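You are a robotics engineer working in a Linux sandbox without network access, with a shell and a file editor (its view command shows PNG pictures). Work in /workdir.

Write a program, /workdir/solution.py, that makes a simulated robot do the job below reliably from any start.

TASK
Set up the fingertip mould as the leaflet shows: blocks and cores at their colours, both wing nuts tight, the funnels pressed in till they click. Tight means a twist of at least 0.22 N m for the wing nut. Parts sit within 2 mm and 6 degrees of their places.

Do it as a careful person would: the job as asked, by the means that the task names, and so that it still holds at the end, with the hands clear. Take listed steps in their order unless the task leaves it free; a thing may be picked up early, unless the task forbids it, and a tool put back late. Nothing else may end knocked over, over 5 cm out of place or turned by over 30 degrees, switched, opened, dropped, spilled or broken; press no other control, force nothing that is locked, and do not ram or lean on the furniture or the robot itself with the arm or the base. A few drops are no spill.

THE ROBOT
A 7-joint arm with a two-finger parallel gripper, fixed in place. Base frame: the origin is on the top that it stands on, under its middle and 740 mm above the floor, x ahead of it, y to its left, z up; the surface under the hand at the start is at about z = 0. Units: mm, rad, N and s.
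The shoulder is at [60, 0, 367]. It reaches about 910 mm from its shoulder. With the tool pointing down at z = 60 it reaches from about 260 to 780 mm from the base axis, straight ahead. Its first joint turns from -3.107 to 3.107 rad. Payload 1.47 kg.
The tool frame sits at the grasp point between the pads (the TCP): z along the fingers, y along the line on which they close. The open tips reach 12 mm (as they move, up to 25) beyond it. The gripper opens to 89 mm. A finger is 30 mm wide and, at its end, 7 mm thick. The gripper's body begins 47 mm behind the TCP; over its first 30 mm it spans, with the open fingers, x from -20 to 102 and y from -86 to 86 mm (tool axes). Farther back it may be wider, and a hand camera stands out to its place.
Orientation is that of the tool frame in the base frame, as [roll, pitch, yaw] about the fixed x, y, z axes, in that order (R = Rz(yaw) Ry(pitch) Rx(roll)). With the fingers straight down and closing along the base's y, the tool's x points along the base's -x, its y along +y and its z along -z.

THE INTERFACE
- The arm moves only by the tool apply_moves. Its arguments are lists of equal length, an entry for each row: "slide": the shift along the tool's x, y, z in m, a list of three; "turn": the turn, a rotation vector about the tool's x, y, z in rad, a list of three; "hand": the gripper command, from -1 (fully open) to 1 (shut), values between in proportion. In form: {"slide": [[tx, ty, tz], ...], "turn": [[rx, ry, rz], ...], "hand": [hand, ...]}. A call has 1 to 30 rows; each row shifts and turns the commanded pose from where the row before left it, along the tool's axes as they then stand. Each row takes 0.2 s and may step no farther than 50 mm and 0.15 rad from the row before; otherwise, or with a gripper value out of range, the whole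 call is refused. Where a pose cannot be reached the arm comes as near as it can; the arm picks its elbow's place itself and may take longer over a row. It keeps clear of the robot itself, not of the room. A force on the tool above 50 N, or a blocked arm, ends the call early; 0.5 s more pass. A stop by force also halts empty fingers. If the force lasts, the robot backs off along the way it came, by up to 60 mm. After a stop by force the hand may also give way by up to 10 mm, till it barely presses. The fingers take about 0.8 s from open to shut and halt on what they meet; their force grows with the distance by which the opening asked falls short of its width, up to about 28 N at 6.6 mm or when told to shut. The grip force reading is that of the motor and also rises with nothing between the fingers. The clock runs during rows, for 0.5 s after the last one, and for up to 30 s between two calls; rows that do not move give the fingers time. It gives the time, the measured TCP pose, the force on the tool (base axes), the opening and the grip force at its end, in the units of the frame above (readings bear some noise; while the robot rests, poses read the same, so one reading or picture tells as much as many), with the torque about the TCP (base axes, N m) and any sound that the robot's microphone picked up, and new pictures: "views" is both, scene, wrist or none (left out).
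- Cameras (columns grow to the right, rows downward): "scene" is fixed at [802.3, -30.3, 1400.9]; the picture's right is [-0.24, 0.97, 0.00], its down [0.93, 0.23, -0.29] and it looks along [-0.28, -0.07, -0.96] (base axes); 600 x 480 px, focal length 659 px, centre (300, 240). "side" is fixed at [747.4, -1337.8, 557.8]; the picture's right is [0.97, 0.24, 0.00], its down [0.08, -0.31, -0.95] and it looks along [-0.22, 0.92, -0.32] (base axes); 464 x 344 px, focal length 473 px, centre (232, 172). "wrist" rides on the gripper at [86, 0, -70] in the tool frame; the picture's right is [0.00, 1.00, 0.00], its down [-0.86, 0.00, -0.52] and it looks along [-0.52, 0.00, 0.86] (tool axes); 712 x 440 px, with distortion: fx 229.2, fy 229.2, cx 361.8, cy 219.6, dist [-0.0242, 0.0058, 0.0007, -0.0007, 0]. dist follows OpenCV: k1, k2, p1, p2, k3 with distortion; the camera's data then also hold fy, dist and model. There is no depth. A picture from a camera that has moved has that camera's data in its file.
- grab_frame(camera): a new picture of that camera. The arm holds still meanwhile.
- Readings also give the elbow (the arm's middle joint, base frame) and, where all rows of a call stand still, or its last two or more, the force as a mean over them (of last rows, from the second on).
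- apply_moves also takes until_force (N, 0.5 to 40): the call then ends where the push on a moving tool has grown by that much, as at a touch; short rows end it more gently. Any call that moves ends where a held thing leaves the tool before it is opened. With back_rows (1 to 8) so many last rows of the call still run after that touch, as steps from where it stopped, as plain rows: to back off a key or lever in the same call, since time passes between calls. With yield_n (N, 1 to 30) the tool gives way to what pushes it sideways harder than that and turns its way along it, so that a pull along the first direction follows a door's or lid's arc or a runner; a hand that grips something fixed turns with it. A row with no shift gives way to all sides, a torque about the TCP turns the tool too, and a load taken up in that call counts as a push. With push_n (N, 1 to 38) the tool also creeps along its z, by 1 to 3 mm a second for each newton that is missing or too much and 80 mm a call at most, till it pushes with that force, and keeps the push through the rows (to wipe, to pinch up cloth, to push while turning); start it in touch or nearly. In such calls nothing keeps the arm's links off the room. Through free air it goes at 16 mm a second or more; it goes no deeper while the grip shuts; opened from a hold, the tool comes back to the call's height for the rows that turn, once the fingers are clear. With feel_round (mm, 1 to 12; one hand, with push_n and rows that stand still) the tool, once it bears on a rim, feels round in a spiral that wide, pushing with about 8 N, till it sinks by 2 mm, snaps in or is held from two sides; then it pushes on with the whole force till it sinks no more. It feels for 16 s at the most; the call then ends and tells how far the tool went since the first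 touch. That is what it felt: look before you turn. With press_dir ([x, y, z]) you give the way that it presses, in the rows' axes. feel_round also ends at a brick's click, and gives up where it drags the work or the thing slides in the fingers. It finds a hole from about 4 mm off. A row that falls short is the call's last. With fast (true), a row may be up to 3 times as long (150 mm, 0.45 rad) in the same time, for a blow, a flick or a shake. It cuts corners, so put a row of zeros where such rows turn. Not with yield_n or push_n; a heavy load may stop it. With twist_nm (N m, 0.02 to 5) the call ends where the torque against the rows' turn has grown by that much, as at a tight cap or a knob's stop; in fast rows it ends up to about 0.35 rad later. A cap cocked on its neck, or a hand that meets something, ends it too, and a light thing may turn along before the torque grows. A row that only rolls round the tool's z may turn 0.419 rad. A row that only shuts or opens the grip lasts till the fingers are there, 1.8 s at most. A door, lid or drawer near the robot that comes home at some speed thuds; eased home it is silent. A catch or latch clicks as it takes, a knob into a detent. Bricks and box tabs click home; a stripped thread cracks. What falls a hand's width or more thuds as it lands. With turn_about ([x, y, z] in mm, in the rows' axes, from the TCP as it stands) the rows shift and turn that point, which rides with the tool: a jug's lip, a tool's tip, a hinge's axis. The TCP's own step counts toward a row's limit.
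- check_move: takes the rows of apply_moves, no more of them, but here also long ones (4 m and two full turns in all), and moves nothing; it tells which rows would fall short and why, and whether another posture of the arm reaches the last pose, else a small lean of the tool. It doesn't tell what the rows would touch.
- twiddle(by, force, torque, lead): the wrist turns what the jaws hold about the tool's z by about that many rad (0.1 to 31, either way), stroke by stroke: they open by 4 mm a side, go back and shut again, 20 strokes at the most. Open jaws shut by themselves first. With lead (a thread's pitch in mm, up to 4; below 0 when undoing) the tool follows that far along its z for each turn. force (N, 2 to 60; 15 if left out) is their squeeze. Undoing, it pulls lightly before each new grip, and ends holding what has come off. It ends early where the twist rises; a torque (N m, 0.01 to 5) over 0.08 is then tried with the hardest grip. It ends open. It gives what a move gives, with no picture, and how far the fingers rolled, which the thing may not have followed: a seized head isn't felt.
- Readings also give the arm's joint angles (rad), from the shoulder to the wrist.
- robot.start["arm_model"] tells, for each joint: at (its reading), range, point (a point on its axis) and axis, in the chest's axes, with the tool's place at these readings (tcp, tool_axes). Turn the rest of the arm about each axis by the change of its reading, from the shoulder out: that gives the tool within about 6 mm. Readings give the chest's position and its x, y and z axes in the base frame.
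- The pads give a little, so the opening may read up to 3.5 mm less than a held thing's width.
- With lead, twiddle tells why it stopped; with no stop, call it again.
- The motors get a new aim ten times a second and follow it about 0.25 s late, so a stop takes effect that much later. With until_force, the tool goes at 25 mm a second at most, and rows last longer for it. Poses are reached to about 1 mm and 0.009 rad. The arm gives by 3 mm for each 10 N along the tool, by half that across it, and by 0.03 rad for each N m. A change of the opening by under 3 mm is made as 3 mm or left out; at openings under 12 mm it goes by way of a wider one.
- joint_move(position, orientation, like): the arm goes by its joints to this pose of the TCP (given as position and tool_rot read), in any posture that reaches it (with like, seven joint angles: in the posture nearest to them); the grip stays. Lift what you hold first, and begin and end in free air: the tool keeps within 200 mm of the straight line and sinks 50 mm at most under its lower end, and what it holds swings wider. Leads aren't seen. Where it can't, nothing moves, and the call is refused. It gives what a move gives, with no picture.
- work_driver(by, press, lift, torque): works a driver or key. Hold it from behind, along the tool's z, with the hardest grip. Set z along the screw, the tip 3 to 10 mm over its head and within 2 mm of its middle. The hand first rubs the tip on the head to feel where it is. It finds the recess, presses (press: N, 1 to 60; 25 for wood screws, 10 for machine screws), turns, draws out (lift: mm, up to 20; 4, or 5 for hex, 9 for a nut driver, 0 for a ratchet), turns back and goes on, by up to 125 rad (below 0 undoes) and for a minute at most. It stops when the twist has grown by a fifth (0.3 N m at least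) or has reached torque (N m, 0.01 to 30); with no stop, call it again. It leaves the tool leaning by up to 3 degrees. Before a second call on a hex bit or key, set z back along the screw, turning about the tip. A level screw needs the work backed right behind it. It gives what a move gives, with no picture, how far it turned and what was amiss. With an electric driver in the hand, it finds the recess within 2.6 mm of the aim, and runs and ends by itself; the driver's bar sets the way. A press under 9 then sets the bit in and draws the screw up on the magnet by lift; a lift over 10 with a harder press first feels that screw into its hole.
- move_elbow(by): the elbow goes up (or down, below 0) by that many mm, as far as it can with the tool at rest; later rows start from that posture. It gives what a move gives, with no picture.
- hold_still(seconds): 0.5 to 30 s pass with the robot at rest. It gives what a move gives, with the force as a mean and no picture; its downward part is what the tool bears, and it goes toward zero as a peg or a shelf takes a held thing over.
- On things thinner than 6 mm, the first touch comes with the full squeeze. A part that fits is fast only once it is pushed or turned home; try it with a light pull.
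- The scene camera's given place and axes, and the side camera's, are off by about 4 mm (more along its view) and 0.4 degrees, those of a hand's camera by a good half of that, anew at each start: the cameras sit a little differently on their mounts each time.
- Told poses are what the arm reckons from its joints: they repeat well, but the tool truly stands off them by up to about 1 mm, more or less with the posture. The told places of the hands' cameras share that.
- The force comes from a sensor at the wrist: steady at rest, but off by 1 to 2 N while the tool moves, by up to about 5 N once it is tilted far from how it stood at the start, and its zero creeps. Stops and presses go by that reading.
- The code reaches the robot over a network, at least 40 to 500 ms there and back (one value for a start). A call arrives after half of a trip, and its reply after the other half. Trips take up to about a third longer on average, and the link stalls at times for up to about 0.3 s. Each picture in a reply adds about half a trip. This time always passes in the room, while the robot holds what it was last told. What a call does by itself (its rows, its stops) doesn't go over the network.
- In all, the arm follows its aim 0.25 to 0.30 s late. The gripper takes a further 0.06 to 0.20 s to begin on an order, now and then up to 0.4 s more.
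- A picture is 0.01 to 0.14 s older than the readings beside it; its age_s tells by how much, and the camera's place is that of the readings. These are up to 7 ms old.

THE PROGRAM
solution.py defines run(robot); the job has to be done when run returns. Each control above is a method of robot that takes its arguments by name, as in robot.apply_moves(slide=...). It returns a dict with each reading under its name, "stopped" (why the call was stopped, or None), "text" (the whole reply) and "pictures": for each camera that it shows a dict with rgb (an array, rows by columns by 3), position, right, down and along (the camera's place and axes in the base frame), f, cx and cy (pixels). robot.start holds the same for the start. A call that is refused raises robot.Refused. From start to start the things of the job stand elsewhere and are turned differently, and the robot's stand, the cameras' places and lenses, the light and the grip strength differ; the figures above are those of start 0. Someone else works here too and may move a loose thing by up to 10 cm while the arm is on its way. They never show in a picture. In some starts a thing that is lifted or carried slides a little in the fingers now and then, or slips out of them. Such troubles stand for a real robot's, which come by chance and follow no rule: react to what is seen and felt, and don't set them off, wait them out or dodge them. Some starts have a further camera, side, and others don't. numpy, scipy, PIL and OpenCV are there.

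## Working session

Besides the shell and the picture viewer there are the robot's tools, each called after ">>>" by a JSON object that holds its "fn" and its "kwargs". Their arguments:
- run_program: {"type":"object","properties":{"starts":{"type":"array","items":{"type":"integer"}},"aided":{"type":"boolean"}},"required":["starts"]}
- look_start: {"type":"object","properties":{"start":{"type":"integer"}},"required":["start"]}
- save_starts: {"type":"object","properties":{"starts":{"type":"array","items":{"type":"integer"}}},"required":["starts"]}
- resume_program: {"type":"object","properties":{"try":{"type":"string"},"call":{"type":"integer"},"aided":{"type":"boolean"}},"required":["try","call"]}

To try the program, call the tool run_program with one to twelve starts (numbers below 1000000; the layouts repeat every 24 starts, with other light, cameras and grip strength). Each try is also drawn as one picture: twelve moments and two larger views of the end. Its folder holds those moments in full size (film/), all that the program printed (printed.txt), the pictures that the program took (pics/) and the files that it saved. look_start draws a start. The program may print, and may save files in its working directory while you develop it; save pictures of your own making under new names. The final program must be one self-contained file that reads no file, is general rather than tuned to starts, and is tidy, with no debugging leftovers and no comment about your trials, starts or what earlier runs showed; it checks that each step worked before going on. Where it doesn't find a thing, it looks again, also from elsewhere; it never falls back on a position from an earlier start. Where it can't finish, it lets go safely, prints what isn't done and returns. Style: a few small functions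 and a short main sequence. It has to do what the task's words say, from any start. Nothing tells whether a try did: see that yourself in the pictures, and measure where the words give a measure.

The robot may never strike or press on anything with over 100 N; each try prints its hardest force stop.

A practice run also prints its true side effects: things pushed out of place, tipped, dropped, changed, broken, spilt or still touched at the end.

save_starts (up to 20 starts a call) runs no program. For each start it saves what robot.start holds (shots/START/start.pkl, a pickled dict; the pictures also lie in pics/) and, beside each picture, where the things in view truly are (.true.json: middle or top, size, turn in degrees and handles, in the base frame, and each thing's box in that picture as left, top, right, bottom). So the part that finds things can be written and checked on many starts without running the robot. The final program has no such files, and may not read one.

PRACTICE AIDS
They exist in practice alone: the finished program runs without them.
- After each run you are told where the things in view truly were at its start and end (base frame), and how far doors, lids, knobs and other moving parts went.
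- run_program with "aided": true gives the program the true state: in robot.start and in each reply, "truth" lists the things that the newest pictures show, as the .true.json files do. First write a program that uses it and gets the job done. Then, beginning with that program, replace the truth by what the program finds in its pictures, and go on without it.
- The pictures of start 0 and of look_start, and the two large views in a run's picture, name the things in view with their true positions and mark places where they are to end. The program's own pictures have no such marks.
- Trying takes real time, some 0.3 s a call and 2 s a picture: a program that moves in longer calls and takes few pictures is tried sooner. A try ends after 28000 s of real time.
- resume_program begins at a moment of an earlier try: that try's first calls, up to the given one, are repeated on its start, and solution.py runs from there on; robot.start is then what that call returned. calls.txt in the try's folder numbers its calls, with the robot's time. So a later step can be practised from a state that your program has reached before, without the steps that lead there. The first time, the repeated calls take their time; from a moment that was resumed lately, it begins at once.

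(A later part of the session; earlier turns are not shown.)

```bash
cd /workdir/dev; cat src/3_vision.py
```

```text
# ------------------------------------------------------------------------------------ vision

FINE_REACH = 4


def camera_pose(picture):
    pose = shift(*picture["position"])
    pose[:3, :3] = Rotation.from_matrix(np.column_stack([picture["right"], picture["down"], picture["along"]])).as_matrix()
    return pose


class View:
    """One picture with its camera, which sits on a carrier in the pose given by mount."""

    def __init__(self, picture, carrier, mount, hand=()):
        self.rgb, self.carrier, self.mount = np.asarray(picture["rgb"], np.float32), carrier, mount
        self.focal = np.array([picture["f"], picture.get("fy", picture["f"])])
        self.centre = np.array([picture["cx"], picture["cy"]]) - 0.5
        self.distortion = np.asarray(picture.get("dist", np.zeros(5)), float)
        self.size = np.array(self.rgb.shape[1::-1])
        self.hand = list(hand)
        self.masks = self.classify(np.log(cv2.GaussianBlur(self.rgb, (0, 0), 0.6) + 4))

    def classify(self, log):
        """A mask for each colour, judged against the table's colour, the commonest warm one in reach."""
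        spots = np.array([[x, y, 0] for x in range(150, 800, 12) for y in range(-650, 500, 12)], float)
        spots = sample(log, self.project(spots[self.sees(spots)])[None])[0] if self.sees(spots).any() else log[::9, ::9]
        spots = spots.reshape(-1, 3)
        warmth = spots[:, 0] - spots[:, 2]
        spots, warmth = spots[spots[:, 1] > 4.2], warmth[spots[:, 1] > 4.2]
        levels = np.arange(-0.1, 0.7, 0.01)
        usual = levels[np.argmax((abs(warmth - levels[:, None]) < 0.04).sum(1) * (levels + 0.15) ** 2)]
        red, green, blue = np.moveaxis(log - np.median(spots[np.argsort(abs(warmth - usual))[:len(spots) // 8 + 1]], 0), 2, 0)
        light, cool = (red + green + blue) / 3, blue - red
        masks = {"red": (red - green > 0.5) & (green - blue < 0.3), "yellow": green - blue > 0.25,
                 "blue": (cool > 0.75) & (blue > -1.9), "black": (light < -0.75) & (abs(cool - 0.3) < 0.45),
                 "cream": (cool > 0.085) & (cool < 0.195 + 0.11 * light) & (light > -0.6),
                 "grey": (cool > 0.13) & (cool < 0.55) & (light > -0.8),
                 "table": (abs(red - green) < 0.1) & (abs(cool) < 0.13)}
        return {colour: mask.astype(np.float32) for colour, mask in masks.items()}

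    @property
    def pose(self):
        return self.carrier @ self.mount

    @property
    def eye(self):
        return self.pose[:3, 3]

    def project(self, points):
        local = carry(inverse(self.pose), points)
        x, y = np.moveaxis(np.clip(local[..., :2] / np.maximum(local[..., 2:], 1), -2.5, 2.5), -1, 0)
        k1, k2, p1, p2, k3 = self.distortion
        r2 = x * x + y * y
        scale = 1 + r2 * (k1 + r2 * (k2 + r2 * k3))
        return np.stack([x * scale + 2 * p1 * x * y + p2 * (r2 + 2 * x * x),
                         y * scale + 2 * p2 * x * y + p1 * (r2 + 2 * y * y)], -1) * self.focal + self.centre

    def ray(self, pixel):
        point = ((np.asarray(pixel, float) - self.centre) / self.focal).reshape(1, 1, 2)
        return self.pose[:3, :3] @ np.append(cv2.undistortPoints(point, np.eye(3), self.distortion), 1)

    def ground(self, pixel, height):
        """Where the pixel's ray meets a level plane."""
        ray = self.ray(pixel)
        return self.eye + ray * (height - self.eye[2]) / min(ray[2], -1e-6)

    def sees(self, points, things=()):
        """Which of the points are in the picture and hidden neither by the hand nor by the things."""
        pixels = self.project(points)
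        seen = ((pixels > 4) & (pixels < self.size - 5)).all(1) & (carry(inverse(self.pose), points)[:, 2] > 20)
        for thing in [*self.hand, *things]:
            seen[seen] = ~thing.hides(points[seen], self.eye)
        return seen


def sample(image, pixels):
    pixels = np.asarray(pixels, np.float32)
    return cv2.remap(image, pixels[..., 0], pixels[..., 1], cv2.INTER_CUBIC, borderMode=cv2.BORDER_REPLICATE)


def outline(view, thing, others=()):
    """Points on the thing's edges in view: places, pixels, outward pixel normals, and which are contour."""
    shape, eye = thing.shape, carry(inverse(thing.pose), view.eye)
    facing = np.einsum("ekj,ej->ek", shape.normals, eye - shape.edges[:, 0]) > 0
    bend = (shape.normals[:, 0] * shape.normals[:, 1]).sum(1)
    contour = facing[:, 0] != facing[:, 1]
    use = contour | (facing.all(1) & ((bend > 0.99995) | (bend < 0.3)))
    ends = carry(thing.pose, shape.edges[use])
    pixels = view.project(ends)
    counts = np.clip(np.round(norm(pixels[:, 0] - pixels[:, 1]) / 2.5), 1, 60).astype(int)
    edge = np.repeat(np.arange(len(ends)), counts)
    along = (np.arange(len(edge)) - (np.cumsum(counts) - counts)[edge] + 0.5) / counts[edge]
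    direction = ends[edge, 1] - ends[edge, 0]
    points = ends[edge, 0] + along[:, None] * direction
    seen = view.sees(points, [thing, *others])
    points, direction, edge = points[seen], direction[seen], edge[seen]
    pixels = view.project(points)
    normals = unit(view.project(points + 1e-3 * direction) - pixels) @ np.array([[0, 1], [-1, 0]])
    outward = view.project(points + 0.1 * shape.normals[use][edge].sum(1) @ thing.pose[:3, :3].T) - pixels
    normals *= np.where((normals * outward).sum(1) < 0, -1, 1)[:, None]
    return points, pixels, normals, contour[use][edge]


def find_edges(view, pixels, normals, reach, colour, contour):
    """How far along each normal the picture has an edge, and how clear that edge is (0 to 1)."""
    steps = np.arange(-np.ceil(reach) - 1, np.ceil(reach) + 1.1, 0.5)
    lines = pixels[:, None] + steps[:, None] * normals[:, None]
    sideways = (normals @ np.array([[0, 1], [-1, 0]]))[:, None]
    profile = sum(sample(view.rgb, lines + k * sideways) for k in (-1, 0, 1)) / 3
    change = profile[:, 2:] - profile[:, :-2]
    slope = norm(2 * change - change.mean(2, keepdims=True))
    before, here, after, steps = slope[:, :-2], slope[:, 1:-1], slope[:, 2:], steps[2:-2]
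    likeness = np.ones(here.shape)
    if colour:
        inside, outside = (sample(view.masks[colour], lines[:, 2:-2] + k * normals[:, None]).clip(0, 1) for k in (-1.5, 2.5))
        likeness = 0.15 + 0.85 * np.where(contour[:, None], inside * (1 - 0.5 * outside), np.maximum(inside, outside))
    merit = ((here >= before) & (here > after)) * np.sqrt(here) * likeness * np.exp(-(steps / reach) ** 2)
    best = np.arange(len(pixels)), merit.argmax(1)
    fine = 0.25 * (before - after)[best] / np.minimum((before - 2 * here + after)[best], -1e-6)
    return steps[best[1]] + np.clip(fine, -0.5, 0.5), np.clip((here[best] - 4) / 12, 0, 1) * likeness[best] * (merit[best] > 0)


def find_drift(view, pixels, normals, reach):
    """The common shift of the pixels, up to reach, that brings most of them onto edges of the picture."""
    steps = np.arange(-reach, reach + 0.5)
    drifts = np.array(list(product(steps, steps)))
    spots, normals = pixels[::1 + len(pixels) // 150, None] + drifts, normals[::1 + len(pixels) // 150, None]
    change = norm(sample(view.rgb, spots + normals) - sample(view.rgb, spots - normals))
    return drifts[(np.tanh(change / 50).mean(0) * (1 - 0.1 * (norm(drifts) / reach) ** 2)).argmax()]


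def edge_equations(view, thing, others, reach, frame):
    """Pixel misfits of the edges, their weights, and their slopes by the thing's and the camera's twist."""
    points, pixels, normals, contour = outline(view, thing, others)
    if len(points) == 0:
        return np.zeros(0), np.zeros(0), np.zeros((0, 12))
    drift = find_drift(view, pixels, normals, reach) if reach > FINE_REACH else np.zeros(2)
    misfit, weight = find_edges(view, pixels + drift, normals, min(reach, FINE_REACH), thing.colour, contour)
    misfit += normals @ drift
    local = carry(inverse(view.pose), points)
    scaled = normals * view.focal / local[:, 2:]
    in_camera = np.column_stack([scaled, -(scaled * local[:, :2]).sum(1) / local[:, 2]])
    in_frame = in_camera @ view.pose[:3, :3].T @ frame[:3, :3]
    return misfit, weight, np.hstack([in_frame, np.cross(carry(inverse(frame), points), in_frame),
                                      -in_camera, -np.cross(local, in_camera)])


def fit(thing, views, spread, others=(), reaches=(8, 4, 3, 2, 1.5), frame=None, camera_spread=np.zeros(6)):
    """Move the thing till its edges match the pictures; tell the share of its edges that then do.

    spread holds how far its pose may be off along and about the axes of the frame (the base's axes
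    through its middle, if none is given). With a camera_spread the views' common camera mount is adjusted too.
    """
    frame, scale = shift(*thing.middle) if frame is None else frame, np.concatenate([spread, camera_spread])
    start, mount, state, moved = inverse(frame) @ thing.pose, views[0].mount.copy(), np.zeros(12), frame
    for reach in reaches:
        misfit, weight, slopes = map(np.concatenate, zip(*[edge_equations(v, thing, others, reach, moved) for v in views]))
        slopes, step = slopes * scale, np.zeros(12)
        for noise in np.linspace(reach, min(reach, FINE_REACH), 5):
            trust = weight / (1 + ((misfit - slopes @ step) / (noise / 4)) ** 2) / (0.5 * noise) ** 2
            step = np.linalg.solve(slopes.T * trust @ slopes + np.eye(12), slopes.T * trust @ misfit - state)
        state += step
        moved = frame @ nudge(np.eye(4), (scale * state)[:6])
        thing.pose = moved @ start
        if camera_spread.any():
            views[0].mount[:] = mount @ nudge(np.eye(4), (scale * state)[6:])
    return float(np.mean(weight * (abs(misfit - slopes @ step) < 0.8))) if len(misfit) > 15 else 0.0


def evidence(view, spots, colour, things):
    """For a grid of spots: 1 where the view shows the colour, -1 where it shows another, 0 where it cannot tell."""
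    value = 2 * sample(view.masks[colour], view.project(spots)).clip(0, 1).ravel() - 1
    rays = spots.reshape(-1, 3) - view.eye
    table, below = (view.eye + rays * (height - view.eye[2]) / rays[:, 2:] for height in (0, max(0, spots[0, 0, 2] - 20)))
    value *= view.sees(table, [thing for thing in things if thing.colour in (colour, "any")])
    value[value < 0] *= 0.3 + 0.7 * view.sees(below[value < 0], things)
    return value.reshape(spots.shape[:2])


def level_grid(centre, half_x, half_y, cell, height=12.0):
    """A level grid of spots, by default at the usual height of parts on the table."""
    xs, ys = (middle + cell * np.arange(-(half // cell), half // cell + 1) for middle, half in zip(centre, (half_x, half_y)))
    return np.stack(np.meshgrid(xs, ys, [height]), -1)[:, :, 0]


def blobs(part, views, things, spots):
    """The spots of a grid where the views agree on a patch of the part's colour, each after its merit, the best first."""
    cell = norm(spots[0, 0] - spots[0, 1])
    plans = np.array([evidence(view, spots, part.colour, things) for view in views])
    weights = np.array([norm(spots - view.eye) ** -2 for view in views]) * 400 ** 2
    plan = ((plans * weights).sum(0) / ((abs(plans) * weights).sum(0) + 0.3)).astype(np.float32)
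    size = np.ptp(part.shape.corners, axis=0).prod() ** (1 / 3) / cell
    sharp, narrow, wide = (cv2.GaussianBlur(plan, (0, 0), blur) for blur in (1, 0.25 * size, 1.2 * size))
    merit = narrow - 0.7 * wide
    peaks = (merit == cv2.dilate(merit, np.ones((7, 7)))) & (merit > 0.1) & (sharp > -0.3) & (wide < 0.1) & (norm(spots) < 960)
    return sorted(zip(merit[peaks], spots[peaks]), key=lambda blob: -blob[0])


def silhouette(thing, eye, spots):
    """A template on the grid: positive where the eye sees the thing, negative just around it."""
    def shadow(*solids):
        mask = np.zeros(spots.shape[:2], np.uint8)
        for solid in solids:
            rays = carry(thing.pose, solid) - eye
            flat = (eye + rays * (spots[0, 0, 2] - eye[2]) / rays[:, 2:] - spots[0, 0])[:, :2] / norm(spots[0, 0] - spots[0, 1])
            cv2.fillConvexPoly(mask, cv2.convexHull(np.round(flat * 16).astype(np.int32)), 255, cv2.LINE_AA, 4)
        return np.maximum(0, mask.astype(np.float32) / 128 - 1)

    inner = shadow(*thing.shape.solids)
    around = cv2.dilate(inner, np.ones((5, 5))) - inner
    if thing.shape.mouth is not None and thing.pose[:3, 2] @ (eye - thing.middle) > 0:
        inner *= 1 - shadow(thing.shape.mouth)
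    return 0.65 * inner / (inner.sum() + 1) - 0.35 * around / (around.sum() + 1)


def match(part, poses, views, things, spot, count=5):
    """Those of the poses, moved to near a spot, whose silhouettes suit the views best."""
    radius = part.shape.radius
    cell, half, slack = min(3.0, radius / 15), radius + 15, 0.3 * radius + 15 if radius < 100 else radius
    spots, window = (level_grid(spot, size, size, cell, spot[2]) for size in (half + slack, half))
    plans = cv2.merge([evidence(view, spots, part.colour, things) for view in views])
    found = []
    for pose in poses:
        there = part.at(shift(*spot[:2]) @ pose)
        merits = cv2.matchTemplate(plans, cv2.merge([silhouette(there, view.eye, window) for view in views]), cv2.TM_CCORR)
        _, merit, _, (i, j) = cv2.minMaxLoc(merits)
        found.append((merit / len(views), shift(*(spots[j, i] - window[0, 0])) @ there.pose))
    best = []
    for merit, pose in sorted(found, key=lambda guess: -guess[0]):
        if len(best) < count and all(norm(offset(pose, other)[3:]) > 19 * DEG for _, other in best):
            best.append((merit, pose))
    return [pose for merit, pose in best if merit > max(0.3, best[0][0] - 0.12)]


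def views_of(spot, views, things, count=4):
    """The nearest of the views that look down on a spot with nothing large in the way."""
    around = spot + ring(14, 0, corners=6)
    costs = [norm(spot - view.eye) / (view.sees(around, things).mean() ** 2 + 1e-9) for view in views]
    return [views[i] for i in np.argsort(costs) if costs[i] < 900 and unit(views[i].eye - spot)[2] > 0.45][:count]


def lay_flat(part):
    """If the part lies very nearly as it does at rest, in its rack or on the table, take it to lie just so."""
    level_roll(part)
    for rest in [home for home in part.homes if norm(offset(home, part.pose)[:2]) < 4] + part.kind.rests:
        up, height = part.pose[:3, :3] @ rest[2, :3], carry(rest, part.shape.middle)[2]
        if up[2] > np.cos(min(4 * DEG, 1.3 / part.shape.radius + 0.003)) and abs(height - part.middle[2]) < 2.5:
            part.pose = shift(*part.middle[:2], height) @ turn(np.cross(up, Z)) @ shift(*-part.middle) @ part.pose
            return


def level_roll(part):
    """Turn a lying round part about its own axis till its x is level."""
    if part.kind.turns > 2 and abs(part.pose[2, 2]) < 0.9:
        part.pose = part.pose @ turn(Z * np.arctan2(-part.pose[2, 0], part.pose[2, 1]))


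def appraise(part, pose, views, things):
    """Refine a guess of a part's pose; give its rank among guesses, its merit by edges and silhouettes, and the pose."""
    there = part.at(pose)
    merit = fit(there, views, [5, 5, 3, 0.12, 0.12, 0.12], things, (4, 3, 2, 2, 1.5, 1.5))
    lay_flat(there)
    half, cell = part.shape.radius + 15, min(3.0, part.shape.radius / 15)
    spots = level_grid(there.middle, half, half, cell, there.middle[2])
    merit += np.mean([(evidence(view, spots, part.colour, things) * silhouette(there, view.eye, spots)).sum() for view in views])
    merit *= all(norm(there.middle - thing.middle) > 12 for thing in things if thing.kind is part.kind)
    edges = sum(len(outline(view, there, things)[0]) for view in views)
    return merit + 0.35 * np.log(edges + 1), merit, there.pose


def tumbled(part, views, things, spots):
    """Guesses for a part that lies on other things: in any attitude, at the height where the views agree best."""
    peaks = [blob for height in range(0, 101, 8) for blob in blobs(part, views, things, spots + Z * height)[:1]]
    if not peaks:
        return []
    spot = max(peaks, key=lambda blob: blob[0])[1]
    poses = [shift(z=spot[2]) @ turn(rotvec) @ shift(*-part.shape.middle) for rotvec in Rotation.random(1500, 0).as_rotvec()]
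    return match(part, poses, views, things, spot, 8)


def locate(part, views, things, spots, anyhow=False):
    """The pose of a part that is where last known, in its rack or on the grid of spots (at rest, or anyhow); or None."""
    screens, found = [thing for thing in things if thing.shape.radius > 150], [(0, 0, None)]
    for guess in part.homes if part.pose is None else [part.pose]:
        near = views_of(part.at(guess).middle, views, screens)
        found += [appraise(part, guess, near, things)] if near else []
    for _, spot in blobs(part, views, things, spots)[:4]:
        near = views_of(spot, views, screens)
        if near:
            found += [appraise(part, pose, near, things) for pose in match(part, part.kind.rests, near, things, spot)]
        if any(merit > 1.4 for _, merit, _ in found):
            break
    if anyhow and all(merit < 1.15 for _, merit, _ in found):
        found += [appraise(part, pose, views, things) for pose in tumbled(part, views, things, spots)]
    return max(found, key=lambda guess: guess[0] * (guess[1] > 0.85))[2]
```

```bash
cd /workdir/dev; cat src/4_kinematics.py src/5_arm.py
```

```text
# -------------------------------------------------------------------------------- kinematics

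UPPER_ARM, FOREARM, WRIST = np.array([52.5, 0, 293]), np.array([-77.5, 0, 342.5]), np.array([-76, 0, 247])
FULL_WIDTH, CAMERA = 88.9, np.array([86.0, 0, -70])


def spin(axis, angles):
    """Rotation matrices about y (axis 1) or z (axis 2) for an array of angles."""
    i, j = (2, 0) if axis == 1 else (0, 1)
    matrices = np.zeros(np.shape(angles) + (3, 3))
    matrices[..., axis, axis] = 1
    matrices[..., i, i] = matrices[..., j, j] = np.cos(angles)
    matrices[..., j, i] = np.sin(angles)
    matrices[..., i, j] = -matrices[..., j, i]
    return matrices


class Kinematics:
    def __init__(self, start):
        self.shoulder = np.add(start["chest position"], start["arm_model"]["point"][1])
        self.low, self.high = np.array(start["arm_model"]["range"]).T
        self.refused = []

    def forward(self, joints):
        """Elbow, wrist and tool pose for joint angles (one set or many)."""
        q = np.moveaxis(np.asarray(joints, float), -1, 0)
        upper = spin(2, q[0]) @ spin(1, q[1]) @ spin(2, q[2])
        fore = upper @ spin(1, q[3])
        last = fore @ spin(2, q[4]) @ spin(1, q[5])
        elbow = self.shoulder + upper @ UPPER_ARM
        wrist = elbow + fore @ FOREARM
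        tool = np.tile(np.eye(4), q[0].shape + (1, 1))
        tool[..., :3, :3], tool[..., :3, 3] = last @ spin(2, q[6] + PI), wrist + last @ WRIST
        return elbow, wrist, tool

    def postures(self, tool, rolls=np.linspace(-3.0, 3.0, 61)):
        """All sets of joint angles that reach the pose with one of these angles of the last joint."""
        q7, branch = np.tile(rolls, 2), np.repeat([1, -1], len(rolls))
        last = tool[:3, :3] @ spin(2, -q7 - PI)
        line = tool[:3, 3] - last @ WRIST - self.shoulder
        a, b = norm(UPPER_ARM), norm(FOREARM)
        bend = (norm(line) ** 2 - a * a - b * b) / (2 * a * b)
        q4 = np.arccos(np.clip(bend, -1, 1)) + np.arcsin(UPPER_ARM[0] / a) - np.arcsin(FOREARM[0] / b)
        own_line, own_axis = unit(UPPER_ARM + spin(1, q4) @ FOREARM), spin(1, q4)[:, :, 2]
        line = unit(line)
        x, _, z = np.einsum("nij,ni->jn", last, line)
        cone = (own_line * own_axis).sum(1) / np.hypot(x, z)
        q6 = wrap(np.arctan2(-x, z) + branch * np.arccos(np.clip(cone, -1, 1)))
        fifth = last @ spin(1, -q6)

        def triad(along, axis):
            normal = unit(np.cross(axis, along))
            return np.stack([along, normal, np.cross(along, normal)], -1)

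        upper = triad(line, fifth[:, :, 2]) @ triad(own_line, own_axis).swapaxes(1, 2)
        roll = (upper @ spin(1, q4)).swapaxes(1, 2) @ fifth
        joints = np.column_stack([np.arctan2(upper[:, 1, 2], upper[:, 0, 2]), np.arccos(np.clip(upper[:, 2, 2], -1, 1)),
                                  np.arctan2(upper[:, 2, 1], -upper[:, 2, 0]), q4,
                                  np.arctan2(roll[:, 1, 0], roll[:, 0, 0]), q6, q7])
        joints = joints[(abs(bend) < 1) & (abs(cone) < 1)]
        mirrored = joints * [1, -1, 1, 1, 1, 1, 1]
        mirrored[:, [0, 2]] = wrap(mirrored[:, [0, 2]] + PI)
        joints = np.vstack([joints, mirrored])
        return joints[(self.slack(joints) > 0.02).all(1)]

    def slack(self, joints):
        """How far each joint is from its ends; the elbow's end is where the forearm comes near the shoulder."""
        slack = np.minimum(joints - self.low, self.high - joints)
        fold = np.interp(joints[..., 2], [0.5, 1.0, 1.6, 2.3], [3.05, 2.82, 2.75, 2.68]) - joints[..., 3]
        for refused in self.refused:
            fold = np.minimum(fold, norm((joints - refused)[..., 1:]) - 0.1)
        slack[..., 3] = np.minimum(slack[..., 3], fold)
        return slack

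    def raised(self, joints, height):
        """The posture nearest to this one in which the tool is moved straight up to that height, if it is lower."""
        tool = self.forward(joints)[2]
        postures = self.postures(shift(z=max(0, height - tool[2, 3])) @ tool, joints[6] + np.linspace(-0.4, 0.4, 17))
        return min(postures, key=lambda posture: norm(posture - joints), default=joints)

    def strain(self, joints):
        """How awkward postures are: near the joints' ends, stretched out, or with a low or twisted elbow."""
        _, q2, q3, q4, q5, _, _ = np.moveaxis(joints, -1, 0)
        return ((np.maximum(0, 1 - self.slack(joints) / 0.3) ** 2).sum(-1) + 1.5 * np.maximum(0, 1 - (q4 - 0.4) / 0.45) ** 2
                + 0.4 * q3 ** 2 + 0.15 * q5 ** 2 + 0.3 * np.maximum(0, -q2) ** 2)


def fingertip(width):
    """How far the fingers reach beyond the TCP at this opening."""
    return np.sqrt(55 ** 2 - (width / 2 - 9) ** 2) - 30.04


def hand_boxes(width):
    """The hand as boxes (lowest corner, highest corner) in the tool's frame; the fingers' ends come first."""
    y, z = width / 2, fingertip(width)
    side = np.array([[[-15, y, z - 12], [15, y + 8, z]],
                     [[-15, y, z - 38], [15, y + 12, z - 12]],
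                     [[-12, y, z - 52], [12, y + 24, z - 38]],
                     [[-18, 0, -100], [18, y + 40, z - 52]]])
    other_side = side.copy()
    other_side[:, :, 1] = -side[:, ::-1, 1]
    body = [[[-20, -50, -77], [20, 50, -47]], [[-38, -56, -150], [38, 56, -77]], [[20, -24, -105], [103, 24, -58]]]
    return np.concatenate([np.stack([side, other_side], 1).reshape(-1, 2, 3), body])


def box_distances(points, boxes):
    """For each box, how far the nearest of the points is from it (below 0: inside)."""
    if len(points) == 0:
        return np.full(len(boxes), np.inf)
    outside = np.maximum(boxes[:, :1] - points, points - boxes[:, 1:])
    return (norm(np.maximum(outside, 0)) + np.minimum(outside.max(2), 0)).min(1)


class Space:
    """The free space between the table and some things (from a height on), for the arm with its hand and load."""

    def __init__(self, kinematics, things, load=None, height=-10.0):
        self.kinematics, self.load = kinematics, load
        self.points = np.vstack([thing.cloud[thing.cloud[:, 2] > height] for thing in things])
        self.tree = cKDTree(self.points)

    def near(self, place, radius):
        return self.points[norm(self.points - place) < radius]

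    def posture(self, tools, start=None):
        """The cost of the best posture in which the arm can go through these poses, and its joints at the last."""
        joints, costs = None, 0.0
        for tool in tools:
            postures = self.kinematics.postures(tool)
            if len(postures) == 0:
                return np.inf, None
            room = self.arm_room(postures)
            strain = self.kinematics.strain(postures) + np.where(room > 0, np.maximum(0, 1 - room / 35) ** 2 * 2, np.inf)
            if joints is not None:
                steps = norm(postures[:, None] - joints)
                strain = strain + (costs + np.where(steps < 0.9, steps ** 2, np.inf)).min(1)
            joints, costs = postures, strain
        if start is not None:
            costs = costs + 0.1 * len(tools) * norm(joints - start)
        return costs.min() / len(tools), joints[costs.argmin()] if costs.min() < np.inf else None

    def gaps(self, tool, boxes):
        """For each of the boxes in the tool's frame, the distance to the nearest thing (exact up to 30)."""
        local = carry(inverse(tool), self.points)
        near = ((local > boxes[:, 0].min(0) - 30) & (local < boxes[:, 1].max(0) + 30)).all(1)
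        return box_distances(local[near], boxes)

    @staticmethod
    def heights(tool, boxes):
        return tool[2, 3] + np.minimum(*np.moveaxis(boxes * tool[2, :3], 1, 0)).sum(1)

    def arm_room(self, joints):
        """How far the arm's links keep from the things and the table, for one posture or many."""
        elbow, wrist, tool = self.kinematics.forward(joints)
        flange = tool[..., :3, 3] - 175 * tool[..., :3, 2]
        head = tool[..., :3, 3] - 240 * tool[..., :3, 2]
        balls = np.stack([0.7 * elbow + 0.3 * self.kinematics.shoulder, elbow, 0.67 * elbow + 0.33 * wrist,
                          0.33 * elbow + 0.67 * wrist, wrist, head, flange], -2)
        return (np.minimum(self.tree.query(balls)[0], balls[..., 2]) - [70, 80, 70, 70, 72, 58, 48]).min(-1)

    def hand_room(self, tool, width):
        """The least clearance of the hand and its load in this pose."""
        bodies = [(tool, hand_boxes(width))] + ([(tool @ self.load.pose, self.load.shape.boxes)] if self.load else [])
        return min(min(self.gaps(pose, boxes).min(), self.heights(pose, boxes).min()) for pose, boxes in bodies)

    def room(self, joints, width):
        """The least clearance of arm, hand and load in this posture."""
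        return min(self.arm_room(joints) + 10, self.hand_room(self.kinematics.forward(joints)[2], width),
                   23 + 300 * self.kinematics.slack(joints)[3])

    def route(self, start, goal, width, margin=22.0):
        """Postures between which the joints can turn evenly from start to goal, or None."""
        ends = [(end, min(margin, self.room(end, width) - 3)) for end in (start, goal)]
        if ends[1][1] < -2:
            return None

        def free(a, b):
            steps = np.linspace(a, b, int(abs(b - a)[:6].max() / 0.035 + abs(b - a)[6] / 0.15) + 3)[1:-1]
            order = np.argsort(np.arange(len(steps)) * 0.618 % 1)
            return all(self.room(q, width) > min([margin] + [room + 40 * abs(q - end).max() for end, room in ends])
                       for q in steps[order])

        if free(start, goal):
            return [goal]
        for height in (70, 100, 130, 170, 220):
            path = [start, self.kinematics.raised(start, height), self.kinematics.raised(goal, height), goal]
            if all(free(a, b) for a, b in zip(path, path[1:])):
                return self.shorten(path, free)
        random, trees = np.random.default_rng(0), [[[start]], [[goal]]]
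        for attempt in range(300):
            spread = 0.15 + attempt / 300
            via = start + (goal - start) * random.uniform() + random.normal(0, spread, 7) * [1, 1, 1, 1, 0.5, 1, 0.5]
            via = np.clip(via - [0, 0.15, 0, 0.15, 0, 0, 0], self.kinematics.low + 0.1, self.kinematics.high - 0.1)
            if self.room(via, width) < margin:
                continue
            paths = [min(tree, key=lambda path: norm(path[-1] - via)) for tree in trees]
            joined = [free(path[-1], via) for path in paths]
            if all(joined):
                return self.shorten(paths[0] + [via] + paths[1][::-1], free)
            for tree, path, ok in zip(trees, paths, joined):
                tree += [path + [via]] * ok
        return None

    @staticmethod
    def shorten(path, free):
        short, i = [], 0
        while i < len(path) - 1:
            i = next(j for j in range(len(path) - 1, i, -1) if j == i + 1 or free(path[i], path[j]))
            short.append(path[i])
        return short
# --------------------------------------------------------------------------------------- arm

class Arm:
    """The robot's controls, the pose that it is told to hold (aim), and what its last reply told."""

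    def __init__(self, robot):
        self.robot, self.kinematics = robot, Kinematics(robot.start)
        self.load_width, self.snaps = None, 0
        self.read(robot.start)
        self.aim, self.hand = self.pose, -1.0
        self.mount = inverse(self.pose) @ camera_pose(robot.start["pictures"]["wrist"])

    def read(self, reply):
        self.reply, self.width = reply, reply["grip_width"]
        self.snaps += any(sound in str(reply.get("heard")) for sound in ("snap", "click"))
        self.joints, self.force = np.array(reply["joint angles"]), np.array(reply.get("mean force", reply["force"]))
        self.pose = shift(*reply["position"])
        self.pose[:3, :3] = Rotation.from_euler("xyz", reply["tool_rot"]).as_matrix()
        if self.load_width and (self.width < self.load_width - 4.5 or "left the tool" in reply["text"]):
            self.aim, self.load_width = self.pose, None
            raise Trouble("the part slipped out of the fingers")
        return reply["stopped"]

    def send(self, slides, turns, **options):
        """Run rows, evened out to the steps that the robot keeps; tell why it stopped short, if it did."""
        slides, turns = (np.diff(np.cumsum(rows, 0).round(digits), axis=0, prepend=0) for rows, digits in ((slides, 1), (turns, 3)))
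        return self.read(self.robot.apply_moves(slide=(slides / 1000).tolist(), turn=turns.tolist(),
                                                hand=[self.hand] * len(slides), **options))

    def move(self, target, step=30.0, angle=0.12, **options):
        """Go straight to a pose."""
        start, twist = self.aim, offset(self.aim, target)
        count = int(max(norm(twist[:3]) / step, norm(twist[3:]) / angle)) + 1
        rows = [twist.reshape(2, 3) @ nudge(start, twist * k / count)[:3, :3] / count for k in range(count)]
        self.aim = target
        for i in range(0, count, 30):
            if self.send(*np.stack(rows[i:i + 30], 1), **options):
                weights = twist * [1, 1, 1, 2500, 2500, 2500]
                self.aim = nudge(start, twist * (offset(start, self.pose) @ weights) / (twist @ weights + 1e-9))
                break
        if "now the measured one" in self.reply["text"] or norm(offset(self.aim, self.pose) * [1, 1, 1, 100, 100, 100]) > 8:
            self.aim = self.pose
        return self.reply["stopped"]

    def roll(self, angle, step, torque):
        """Turn the hand about its own axis, but no farther than till it meets that torque."""
        count = int(abs(angle) / step) + 1
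        stopped = self.send(np.zeros((count, 3)), [Z * angle / count] * count, twist_nm=torque)
        self.aim = self.pose if stopped else self.aim @ turn(Z * angle)
        return stopped

    def stay(self, rows=1, **options):
        stopped = self.send(np.zeros((rows, 3)), np.zeros((rows, 3)), **options)
        if stopped:
            self.aim = self.pose
        return stopped

    def open_to(self, width):
        self.hand, self.load_width = float(np.clip(1 - 2 * width / FULL_WIDTH, -1, 1)), None
        self.stay()

    def hop(self, joints):
        """Go by the joints to this posture; tell whether the robot would."""
        tool = self.kinematics.forward(joints)[2]
        angles = Rotation.from_matrix(tool[:3, :3]).as_euler("xyz")
        try:
            stopped = self.read(self.robot.joint_move(position=tool[:3, 3].tolist(), orientation=angles.tolist(),
                                                      like=joints.tolist()))
        except self.robot.Refused:
            return False
        self.aim = self.pose if stopped else tool
        if stopped:
            raise Trouble(f"the arm was stopped on its way ({stopped})")
        return True

    def swing(self, joints, splits=3):
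        """Turn the joints evenly to this posture, in hops over which the tool goes nearly straight."""
        places = self.kinematics.forward(np.linspace(self.joints, joints, 9))[2][:, :3, 3]
        if (norm(places - np.linspace(places[0], places[-1], 9)).max() > 130
                or places[:, 2].min() < min(places[[0, -1], 2]) - 30):
            return self.swing((self.joints + joints) / 2, splits) and self.swing(joints, splits)
        if self.hop(joints):
            return True
        if splits == 0:
            self.kinematics.refused.append(joints)
            return False
        return self.swing((self.joints + joints) / 2, splits - 1) and self.swing(joints, splits - 1)

    def travel(self, joints, space):
        """Go to this posture on a free way; tell whether the arm got there."""
        route = space.route(self.joints, joints, self.width)
        return route is not None and all(self.swing(via) for via in route)

    def look(self):
        """A picture from the hand's camera."""
        self.stay(views="wrist")
        boxes = hand_boxes(self.width)[:-2]
        hand = Thing("hand", Shape([box(*(limits + [[-1], [1]]).T) for limits in boxes], spacing=99), self.pose)
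        return View(self.reply["pictures"]["wrist"], self.pose, self.mount, [hand])

    def overview(self):
        """A picture from the fixed camera above the table."""
        picture = self.robot.grab_frame(camera="scene")["pictures"]["scene"]
        return View(picture, np.eye(4), camera_pose(picture))
```

```bash
cd /workdir/dev; cat src/6_bench.py src/7_planning.py
```

```text
# ------------------------------------------------------------------------------------- bench

def mould_guesses(view, count=4, cell=4.0):
    """Likely poses of the mould: where it and its two racks show grey against the table."""
    xs, ys = np.arange(-200, 1100, cell), np.arange(-950, 750, cell)
    spots = np.stack(np.meshgrid(xs, ys, [15.0]), -1)[:, :, 0]
    pixels = view.project(spots).astype(np.float32)
    plan = cv2.remap(view.masks["grey"] - view.masks["table"], pixels, None, cv2.INTER_LINEAR)
    half, guesses = int(400 / cell), []
    for yaw in np.arange(0, 360, 3) * DEG:
        template = np.zeros((2 * half + 1,) * 2, np.float32)
        for grow, value in ((28, -1), (0, 1)):
            for length, width, x, y, weight in ((280, 90, 0, 0, 0.6), (180, 26, -285, 20, 1.3), (160, 26, 275, 20, 1.3)):
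                corners = carry(turn(Z * yaw), oblong(length + grow, width + grow, 0, x, y))[:, :2] / cell + half
                cv2.fillConvexPoly(template, np.round(corners * 16).astype(np.int32), value * (weight if value > 0 else 1), shift=4)
        _, score, _, (i, j) = cv2.minMaxLoc(cv2.filter2D(plan, -1, template, borderType=cv2.BORDER_CONSTANT))
        guesses.append((score, shift(xs[i], ys[j]) @ turn(Z * yaw)))
    best = []
    for _, pose in sorted(guesses, key=lambda guess: -guess[0]):
        if all(norm(offset(pose, other) * [1, 1, 1, 0, 0, 200]) > 60 for other in best):
            best.append(pose)
    return best[:count]


class Bench:
    """What stands where, and the looking that finds it out."""

    def __init__(self, arm):
        self.arm = arm
        self.mould, self.board = Thing("mould", MOULD), Thing("leaflet", BOARD)
        self.frame = [Thing("stand", shape, np.eye(4), "any") for shape in (STAND, PEDESTAL, COLUMN, POLE)]
        self.fixtures, self.easel, self.labels = [], [], []
        self.blocks = [new_part(BLOCK_KINDS[colour], colour) for colour in COLOURS]
        self.cores = [new_part(CORE_KIND, colour) for colour in COLOURS]
        self.plate, self.bar = new_part(PLATE_KIND, "grey"), new_part(BAR_KIND, "black")
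        self.nuts = [new_part(NUT_KIND, "yellow") for _ in STUDS]
        self.funnels = [new_part(FUNNEL_KIND, "cream") for _ in STATIONS]
        self.parts = [self.plate, self.bar, *self.blocks, *self.cores, *self.nuts, *self.funnels]

    def set_mould(self, pose):
        """Place the mould, and with it the racks and rests of its work station and the parts' homes on them."""
        self.mould.pose = pose
        self.fixtures = [self.mould] + [Thing(name, shape, pose @ shift(x, y)) for name, shape, x, y in (
            ("core rack", CORE_RACK, -285, 20), ("funnel rack", FUNNEL_RACK, 275, 20),
            ("plate rests", RESTS, -200, 115), ("bar rests", RESTS, 200, 115))]
        for parts, rack, xs, z in zip((self.cores, self.funnels, [self.plate], [self.bar]), self.fixtures[1:],
                                           ((-62, 0, 62), (-58, 0, 58), (0,), (0,)), (4, 7, 12, 12)):
            for part in parts:
                part.homes = [rack.pose @ shift(x, 0, z) for x in xs]
        leaflets = [pose @ shift(x, 252) for x in (-90, 90)] if self.board.pose is None else [self.board.pose]
        self.easel = [Thing("leaflet", shape, at, "any") for at in leaflets for shape in (EASEL, BEHIND_EASEL)]

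    def things(self, *but):
        return [thing for thing in self.frame + self.fixtures + self.labels + self.easel + self.parts
                if thing.pose is not None and thing not in but]

    def space(self, *but, **options):
        return Space(self.arm.kinematics, self.things(*but), **options)

    def peer(self, target, distance, earlier=(), lean=0.0):
        """Take a picture of a place from about that far, from another side than the earlier views."""
        arm, space, options = self.arm, self.space(), []
        aim = CAMERA + distance * np.array([-np.sin(14 * DEG), 0, np.cos(14 * DEG)])
        around = target + ring(25, 5, corners=8)
        for yaw, tilt in product(np.arange(0, 360, 30) * DEG, np.array([-25, 0, 20, 40]) * DEG):
            tool = shift(*target) @ turn(Z * yaw) @ turn(Y * (PI + tilt)) @ shift(*-aim)
            postures, eye = arm.kinematics.postures(tool), carry(tool, CAMERA)
            if len(postures) and tool[2, 3] > 55:
                costs = arm.kinematics.strain(postures) + 0.25 * norm(postures - arm.joints)
                same_side = sum(max(0, 0.2 + unit(eye - target)[:2] @ unit(view.eye - target)[:2] * 2
                                    + tool[:3, 1] @ view.pose[:3, 0] / 2) for view in earlier)
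                hidden = np.any([thing.hides(around, eye) for thing in self.frame + self.easel], 0).mean()
                options.append((costs.min() + 3 * same_side + 3 * abs(tilt - lean) + 15 * hidden, postures[costs.argmin()]))
        for _, joints in sorted(options, key=lambda option: option[0]):
            if space.room(joints, FULL_WIDTH) > 25 and arm.travel(joints, space):
                return arm.look()
        raise Trouble("there is no way to look at the table")

    def find_mould(self):
        """Find the mould from above, confirm it with the hand's camera, and calibrate that camera on it."""
        arm = self.arm
        for aside in (0.0, 0.9, -1.8, 0.9):
            if aside:
                arm.swing(arm.joints + aside * np.eye(7)[0])
            for guess in mould_guesses(arm.overview(), 2):
                self.set_mould(guess)
                views = [self.peer(self.mould.middle * [1, 1, 0], 340)]
                self.mould.pose = mould_guesses(views[0], 1)[0]
                if fit(self.mould, views, [8, 8, 4, 0.005, 0.005, 0.04]) > 0.4:
                    self.set_mould(self.mould.pose)
                    return views
        raise Trouble("the mould was not found")

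    def calibrate(self, views):
        """Fit the mould's pose and the hand camera's true place on its mount to these views."""
        self.mould.pose = shift(*self.mould.pose[:2, 3]) @ turn(Z * heading(self.mould.pose[:3, 0]))
        for reaches in ((18, 8, 4, 3), (2, 1.5, 1.5)):
            fit(self.mould, views, [5, 5, 0, 0, 0, 0.02], reaches=reaches,
                camera_spread=np.array([3, 3, 4, 0.005, 0.005, 0.005]))
        self.set_mould(self.mould.pose)

    def survey(self, views):
        """Look at the mould from near, and at both ends of the work station from two sides."""
        for x, lean in ((-70, 20), (70, -25), (70, 20), (-70, -25)):
            views.append(self.peer(carry(self.mould.pose, X * x), 240, views[-2:], lean * DEG))
        self.calibrate(views)
        for x in (-300, 300):
            views.append(self.peer(carry(self.mould.pose, [x, -40, 0]), 340))
            views.append(self.peer(carry(self.mould.pose, [x, -40, 0]), 340, views[-1:]))
        self.calibrate(views)
        return views

    def read_labels(self, views):
        """Which colour each station of the mould has."""
        self.labels = []
        for x in STATIONS:
            spots = carry(self.mould.pose, box(x + np.array([-9, 0, 9]), [-39.5], [8]))
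            votes = {colour: sum(sample(view.masks[colour], view.project(spots)[None])[0] @ view.sees(spots, [self.mould])
                                 for view in views) for colour in COLOURS}
            self.labels.append(Thing("label", LABEL, self.mould.pose @ shift(x), max(votes, key=votes.get)))
        if len({label.colour for label in self.labels}) < len(COLOURS):
            raise Trouble("the colours on the mould could not be read")

    def find_leaflet(self, views):
        boards = [Thing("leaflet", BOARD, self.mould.pose @ shift(x, 267), "grey") for x in range(-96, 97, 12)]
        shares = [fit(board, views, [8, 10, 1, 0.001, 0.001, 0.05], self.frame, (10, 6, 4, 3, 2)) for board in boards]
        if max(shares) > 0.68:
            self.board = boards[np.argmax(shares)]
            self.set_mould(self.mould.pose)

    def take_stock(self, views, parts):
        """Find in the views those of the parts whose places are not known."""
        spots = carry(self.mould.pose, level_grid((0, 0), 620, 380, 4))
        for part in parts:
            if part.pose is None:
                part.pose = locate(part, views, self.things(), spots)

    def confirm(self, part, views, spread=(5, 5, 1.5, 0.02, 0.02, 0.08)):
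        """Refine a part's pose from the views if they show it about there; tell whether they do."""
        there = part.at(part.pose)
        if views and fit(there, views, spread, self.things(part)) > 0.45:
            part.pose = there.pose
            return True
        return False

    def search(self, *parts):
        """Look all over the table till these parts are found."""
        views = []
        for x, y in ((300, -120), (0, -120), (-300, -120), (-300, 90), (0, 90), (300, 90), (500, 0), (-500, 0)):
            if all(part.pose is not None for part in parts):
                return
            place = carry(self.mould.pose, [x, y, 0])
            views += [self.peer(place, 320, lean=20 * DEG)]
            views += [self.peer(place, 320, views[-1:])]
            self.take_stock(views, parts)
            for part in parts:
                if part.pose is None:
                    part.pose = locate(part, views[-2:], self.things(), level_grid(place, 200, 200, 4), anyhow=True)

    def inspect(self, part):
        """Find out from near and from two sides how a part and its neighbours lie."""
        for _ in range(4):
            self.search(part)
            if part.pose is None:
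                raise Trouble("it was not found")
            place, distance = part.middle - Z * min(part.middle[2], 25), 170 + part.shape.radius
            views = [self.peer(place, distance)]
            views += [self.peer(place, distance, views, 20 * DEG)]
            spots = level_grid(place, 200, 200, 4)
            part.pose = locate(part, views, self.things(part), spots, anyhow=True)
            if part.pose is not None and norm((part.middle - place)[:2]) < 45:
                break
        else:
            raise Trouble("it could not be made out")
        for other in self.neighbours(part, 110):
            if not self.confirm(other, views, (1.5, 1.5, 0.5, 0.02, 0.02, 0.04)):
                found = locate(other, views, self.things(other), spots)
                other.pose = other.pose if found is None else found

    def neighbours(self, part, distance):
        """The loose parts within that distance of a part, the nearest first."""
        gaps = {other: cKDTree(part.cloud).query(other.cloud)[0].min()
                for other in self.parts if other is not part and not other.placed and other.pose is not None}
        return sorted((other for other in gaps if gaps[other] < distance), key=gaps.get)
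# ---------------------------------------------------------------------------------- planning

SIDESTEPS, DEPTHS = np.arange(-12, 12.1, 2), np.arange(-12, 27, 0.5)
APPROACH, MOST_LEAN = 60.0, 64 * DEG


@dataclass(eq=False)
class Goal:
    """Where a part is to be let go, and how far above that it first meets its seat."""
    pose: np.ndarray
    depth: float = 9.0
    cost: float = 0.0


@dataclass
class Seat:
    """A part's place on a support, how far above it the part begins to engage, and whether any heading will do."""
    support: Thing
    place: np.ndarray
    depth: float
    round: bool = False

    def goals(self, part):
        return [Goal(shift(z=drop) @ pose, self.depth - drop, 0.2 * drop) for drop in part.kind.drops
                for pose in around(self.support.pose @ self.place, 12 if self.round else part.kind.turns)]

    def nearest(self, part):
        """The part's right pose that is most like its present one."""
        poses = around(self.support.pose @ self.place, 180 if self.round else part.kind.turns)
        return max(poses, key=lambda pose: np.sum(pose[:3, :3] * part.pose[:3, :3]))

    def holds(self, part):
        right = part.at(self.nearest(part))
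        return norm(part.middle - right.middle) < 1.8 and norm(offset(part.pose, right.pose)[3:]) < min(5 * DEG, 3 / part.shape.radius)


@dataclass
class Plan:
    """One way to take a part to a goal; grasp is the tool's pose in the part's frame."""
    cost: float
    grasp: np.ndarray
    width: float
    opening: float
    release: float
    goal: Goal


def grips(part):
    """Frames in the part from which fingers may close on it: on a pinch's patch, leaning about its axis."""
    for pinch, side, angle in product(part.kind.pinches, (1, -1), np.arange(0, 360, 7.5) * DEG):
        frame = shift(*pinch.patch.mean(0))
        frame[:3, :3] = np.column_stack([np.cross(side * pinch.axis, -pinch.up), side * pinch.axis, -pinch.up])
        yield pinch, frame @ turn(Y * angle)


def lean_cost(tool):
    """Upright is best for the hand; leaning, it does best with the camera on top and the fingers level."""
    lean = np.arccos(np.clip(-tool[2, 2], -1, 1))
    if lean > MOST_LEAN or abs(tool[2, 1]) > 0.55:
        return np.inf
    return 0.3 * lean + 0.8 * lean ** 2 + 0.6 * min(0, tool[2, 0]) ** 2 + 4 * tool[2, 1] ** 2


def hold_costs(pinch, frame):
    """How poorly the pads cover the patch, for each sidestep and depth of the fingers."""
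    x, _, z = carry(inverse(frame), pinch.patch).T

    def cover(edge):
        return ((15 - abs(x - SIDESTEPS[:, None])) / edge).clip(0, 1) @ ((DEPTHS[:, None] - z) / edge).clip(0, 1).T / len(x)

    firm, centred = np.minimum(cover(4.5) / pinch.enough, 1), np.minimum(cover(11) / pinch.enough, 1.3)
    return np.where(firm > 0.3, 6 * (1 - firm) + 1.3 - centred + 0.002 * SIDESTEPS[:, None] ** 2 + 0.005 * DEPTHS, np.inf)


def swept_boxes(width, opening, inner_margin=1.3):
    """The room that the hand needs as it closes, with safety margins, measured from its fingertips."""
    boxes = hand_boxes(opening)
    boxes[:8, 1, 2] += fingertip(width) - fingertip(opening)
    boxes += np.array([1.3, 1.3, 2, 2, 3, 3, 4, 4, 6, 6, 6])[:, None, None] * [[-1], [1]] - Z * fingertip(width)
    boxes[0:6:2, 0, 1], boxes[1:6:2, 1, 1] = width / 2 - inner_margin, inner_margin - width / 2
    return boxes


def free_depths(points, frame, boxes, table=True):
    """For each sidestep and depth, whether the boxes can come in along the frame's z without meeting a point."""
    local, limit = carry(inverse(frame), points), np.full(len(SIDESTEPS), np.inf)
    if table:
        limit = (Space.heights(frame, boxes).min() + SIDESTEPS * frame[2, 0] - 0.3) / -frame[2, 2]
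    for low, high in boxes:
        x, _, z = local[((local > low + [SIDESTEPS[0], 0, -APPROACH]) & (local < high + [SIDESTEPS[-1], 0, DEPTHS[-1]])).all(1)].T
        x = x - SIDESTEPS[:, None]
        limit = np.minimum(limit, np.where((x > low[0]) & (x < high[0]), z - high[2], np.inf).min(1, initial=np.inf))
    return DEPTHS <= limit[:, None]


def opening_costs(space, frame, width, margins):
    """For each sidestep and depth, the cost of the widest of these finger margins that is free, and that opening."""
    points = space.near(frame[:3, 3], 270)
    costs, openings = np.full((2, len(SIDESTEPS), len(DEPTHS)), np.inf)
    for margin, cost in margins:
        free = free_depths(points, frame, swept_boxes(width, width + 2 * margin)) & (cost < costs)
        costs[free], openings[free] = cost, width + 2 * margin
    return costs, openings


def pick_path(tool):
    return [tool, tool @ shift(z=-APPROACH)]


def place_path(tool, depth):
    return [tool, tool @ shift(z=-APPROACH), shift(z=depth + 16) @ tool]


def plan_transfer(part, goals, space):
    """The best way to take the part to one of the goals without a regrasp, or None."""
    options = [(lean_cost(part.pose @ frame) + lean_cost(goal.pose @ frame) + goal.cost + pinch.cost, index, pinch, frame, goal)
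               for index, (pinch, frame) in enumerate(grips(part)) if lean_cost(part.pose @ frame) < np.inf
               for goal in goals]
    picks, best, least = {}, None, 16.0
    for cost, index, pinch, frame, goal in sorted(options, key=lambda option: option[0]):
        if cost > least:
            break
        if index not in picks:
            costs, openings = opening_costs(space, part.pose @ frame, pinch.width, ((8, 0), (5, 0.4), (2.5, 1.5)))
            costs[~free_depths(part.shape.cloud, frame, swept_boxes(pinch.width, pinch.width + 16, -0.5), False)] = np.inf
            costs += hold_costs(pinch, frame)
            strain = space.posture(pick_path(part.pose @ frame @ shift(z=-12)))[0] if costs.min() < np.inf else np.inf
            picks[index] = costs, openings, strain
        costs, openings, strain = picks[index]
        if cost + costs.min() + strain > least:
            continue
        if cost + costs.min() + strain + space.posture([goal.pose @ frame @ shift(z=-12)])[0] > least:
            continue
        release_costs, releases = opening_costs(space, goal.pose @ frame, pinch.width, ((5, 0), (2.5, 0.6)))
        costs = costs + release_costs
        i, j = np.unravel_index(costs.argmin(), costs.shape)
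        grasp = frame @ shift(SIDESTEPS[i], 0, DEPTHS[j] - fingertip(pinch.width))
        cost += costs[i, j]
        if cost + strain < least + 1:
            cost += space.posture(pick_path(part.pose @ grasp))[0] + space.posture(place_path(goal.pose @ grasp, goal.depth))[0]
            if cost < least:
                best, least = Plan(cost, grasp, pinch.width, openings[i, j], releases[i, j], goal), cost
    return best


def around(pose, count):
    """The pose in so many headings about its own z."""
    return [pose @ turn(Z * 2 * PI * k / count) for k in range(count)]


def crowding(part, spots, space):
    """How poor these spots of the table are for taking a part from, and how much room it would have there."""
    spots = spots * [1, 1, 0]
    room = cKDTree(space.points[space.points[:, 2] < 150] * [1, 1, 0]).query(spots)[0] - part.shape.radius
    reach = norm(spots - space.kinematics.shoulder * [1, 1, 0])
    return np.maximum(0, 1 - room / 90) ** 2 * 5 + ((reach - 430) / 130) ** 2, room


def staging_goals(part, stages, space, mould):
    """Poses on open spots of the table from which the part is easier to take: upright, or with its top to the robot."""
    spots = carry(mould.pose, box(np.arange(-400, 401, 20), np.arange(-250, -79, 20), [0])) * [1, 1, 0]
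    costs, room = crowding(part, spots, space)
    costs = np.where(room > 15, costs + norm(spots - part.middle) / 900, np.inf)
    goals = []
    for _ in range(2):
        spot = spots[costs.argmin()]
        inward = unit((space.kinematics.shoulder - spot) * [1, 1, 0])
        for (tilt, cost), yaw, drop in product(stages.items(), np.arange(0, 360, 30) * DEG, (0, 5)):
            pose = shift(*spot) @ turn(Z * yaw) @ shift(z=drop) @ resting(part.shape, (*tilt, 1, 0))[0]
            goals += [Goal(same, cost=costs.min() + cost + 0.25 * drop + (1 - pose[:3, 2] @ inward if max(tilt) > 45 else 0))
                      for same in around(pose, min(2, part.kind.turns))]
        costs[norm(spots - spot) < 150] = np.inf
    return [goal for goal in goals if goal.cost < np.inf]


def plan_drag(part, space):
    """For a part that cannot be gripped: the path on which the shut fingertips draw it into the open, or None."""
    cloud = part.cloud
    top = cloud[np.argmax(cloud[:, 2] - 0.05 * norm(cloud - part.middle))]
    ways = [way for way in ring(35, 0, corners=16)
            if min(space.tree.query(cloud + share * way)[0].min() for share in (0.15, 0.3, 0.6, 1)) > min(3, space.tree.query(cloud)[0].min())]
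    tips, options = box((-15, 15), (-7, 7), [fingertip(0)]), []
    for way in sorted(ways, key=lambda way: crowding(part, top + way, space)[0])[:3]:
        for yaw, lean, roll in product(np.arange(0, 360, 30) * DEG, np.array([0, 15, 30, 45, 55]) * DEG, (0, PI / 2, PI, -PI / 2)):
            tool = turn(Z * yaw) @ turn(Y * (PI + lean)) @ turn(Z * roll)
            corners = carry(tool, tips)
            tool = shift(*top - corners[corners[:, 2] < corners[:, 2].min() + 1].mean(0)) @ tool
            path = [shift(*way + 10 * Z) @ tool @ shift(z=-APPROACH), shift(*way) @ tool, tool, shift(z=10) @ tool @ shift(z=-APPROACH)]
            if all(space.hand_room(pose, 0) > 4 for pose in path):
                options.append((lean + space.posture(path)[0] + crowding(part, top + way, space)[0], path))
    cost, path = min(options, key=lambda option: option[0], default=(np.inf, None))
    return path if cost < np.inf else None


def way_out(space, tool, width):
    """Poses that lift the hand and its load: straight up or, from under something, with a step to the side."""
    def cost(path):
        steps = np.vstack([np.linspace(a, b, 4)[1:] for a, b in zip([np.zeros(3)] + path, path)])
        squeeze = sum(max(0, min(6, step[2] / 3) - space.hand_room(shift(*step) @ tool, width)) for step in steps)
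        return squeeze + norm(path[1] - path[0]) / 10 + (100 if len(space.kinematics.postures(shift(*path[-1]) @ tool)) == 0 else 0)

    sides = [np.zeros(3)] + [side for length in (20, 40, 65) for side in ring(length, 0, corners=8)]
    paths = [[Z * up, Z * up + side, Z * 45 + side] for side in sides for up in (24, 12, 3)]
    best = paths[0] if cost(paths[0]) < 2 else min(paths, key=cost)
    return [shift(*step) @ tool for step in (best if best[1][:2].any() else best[2:])]
```

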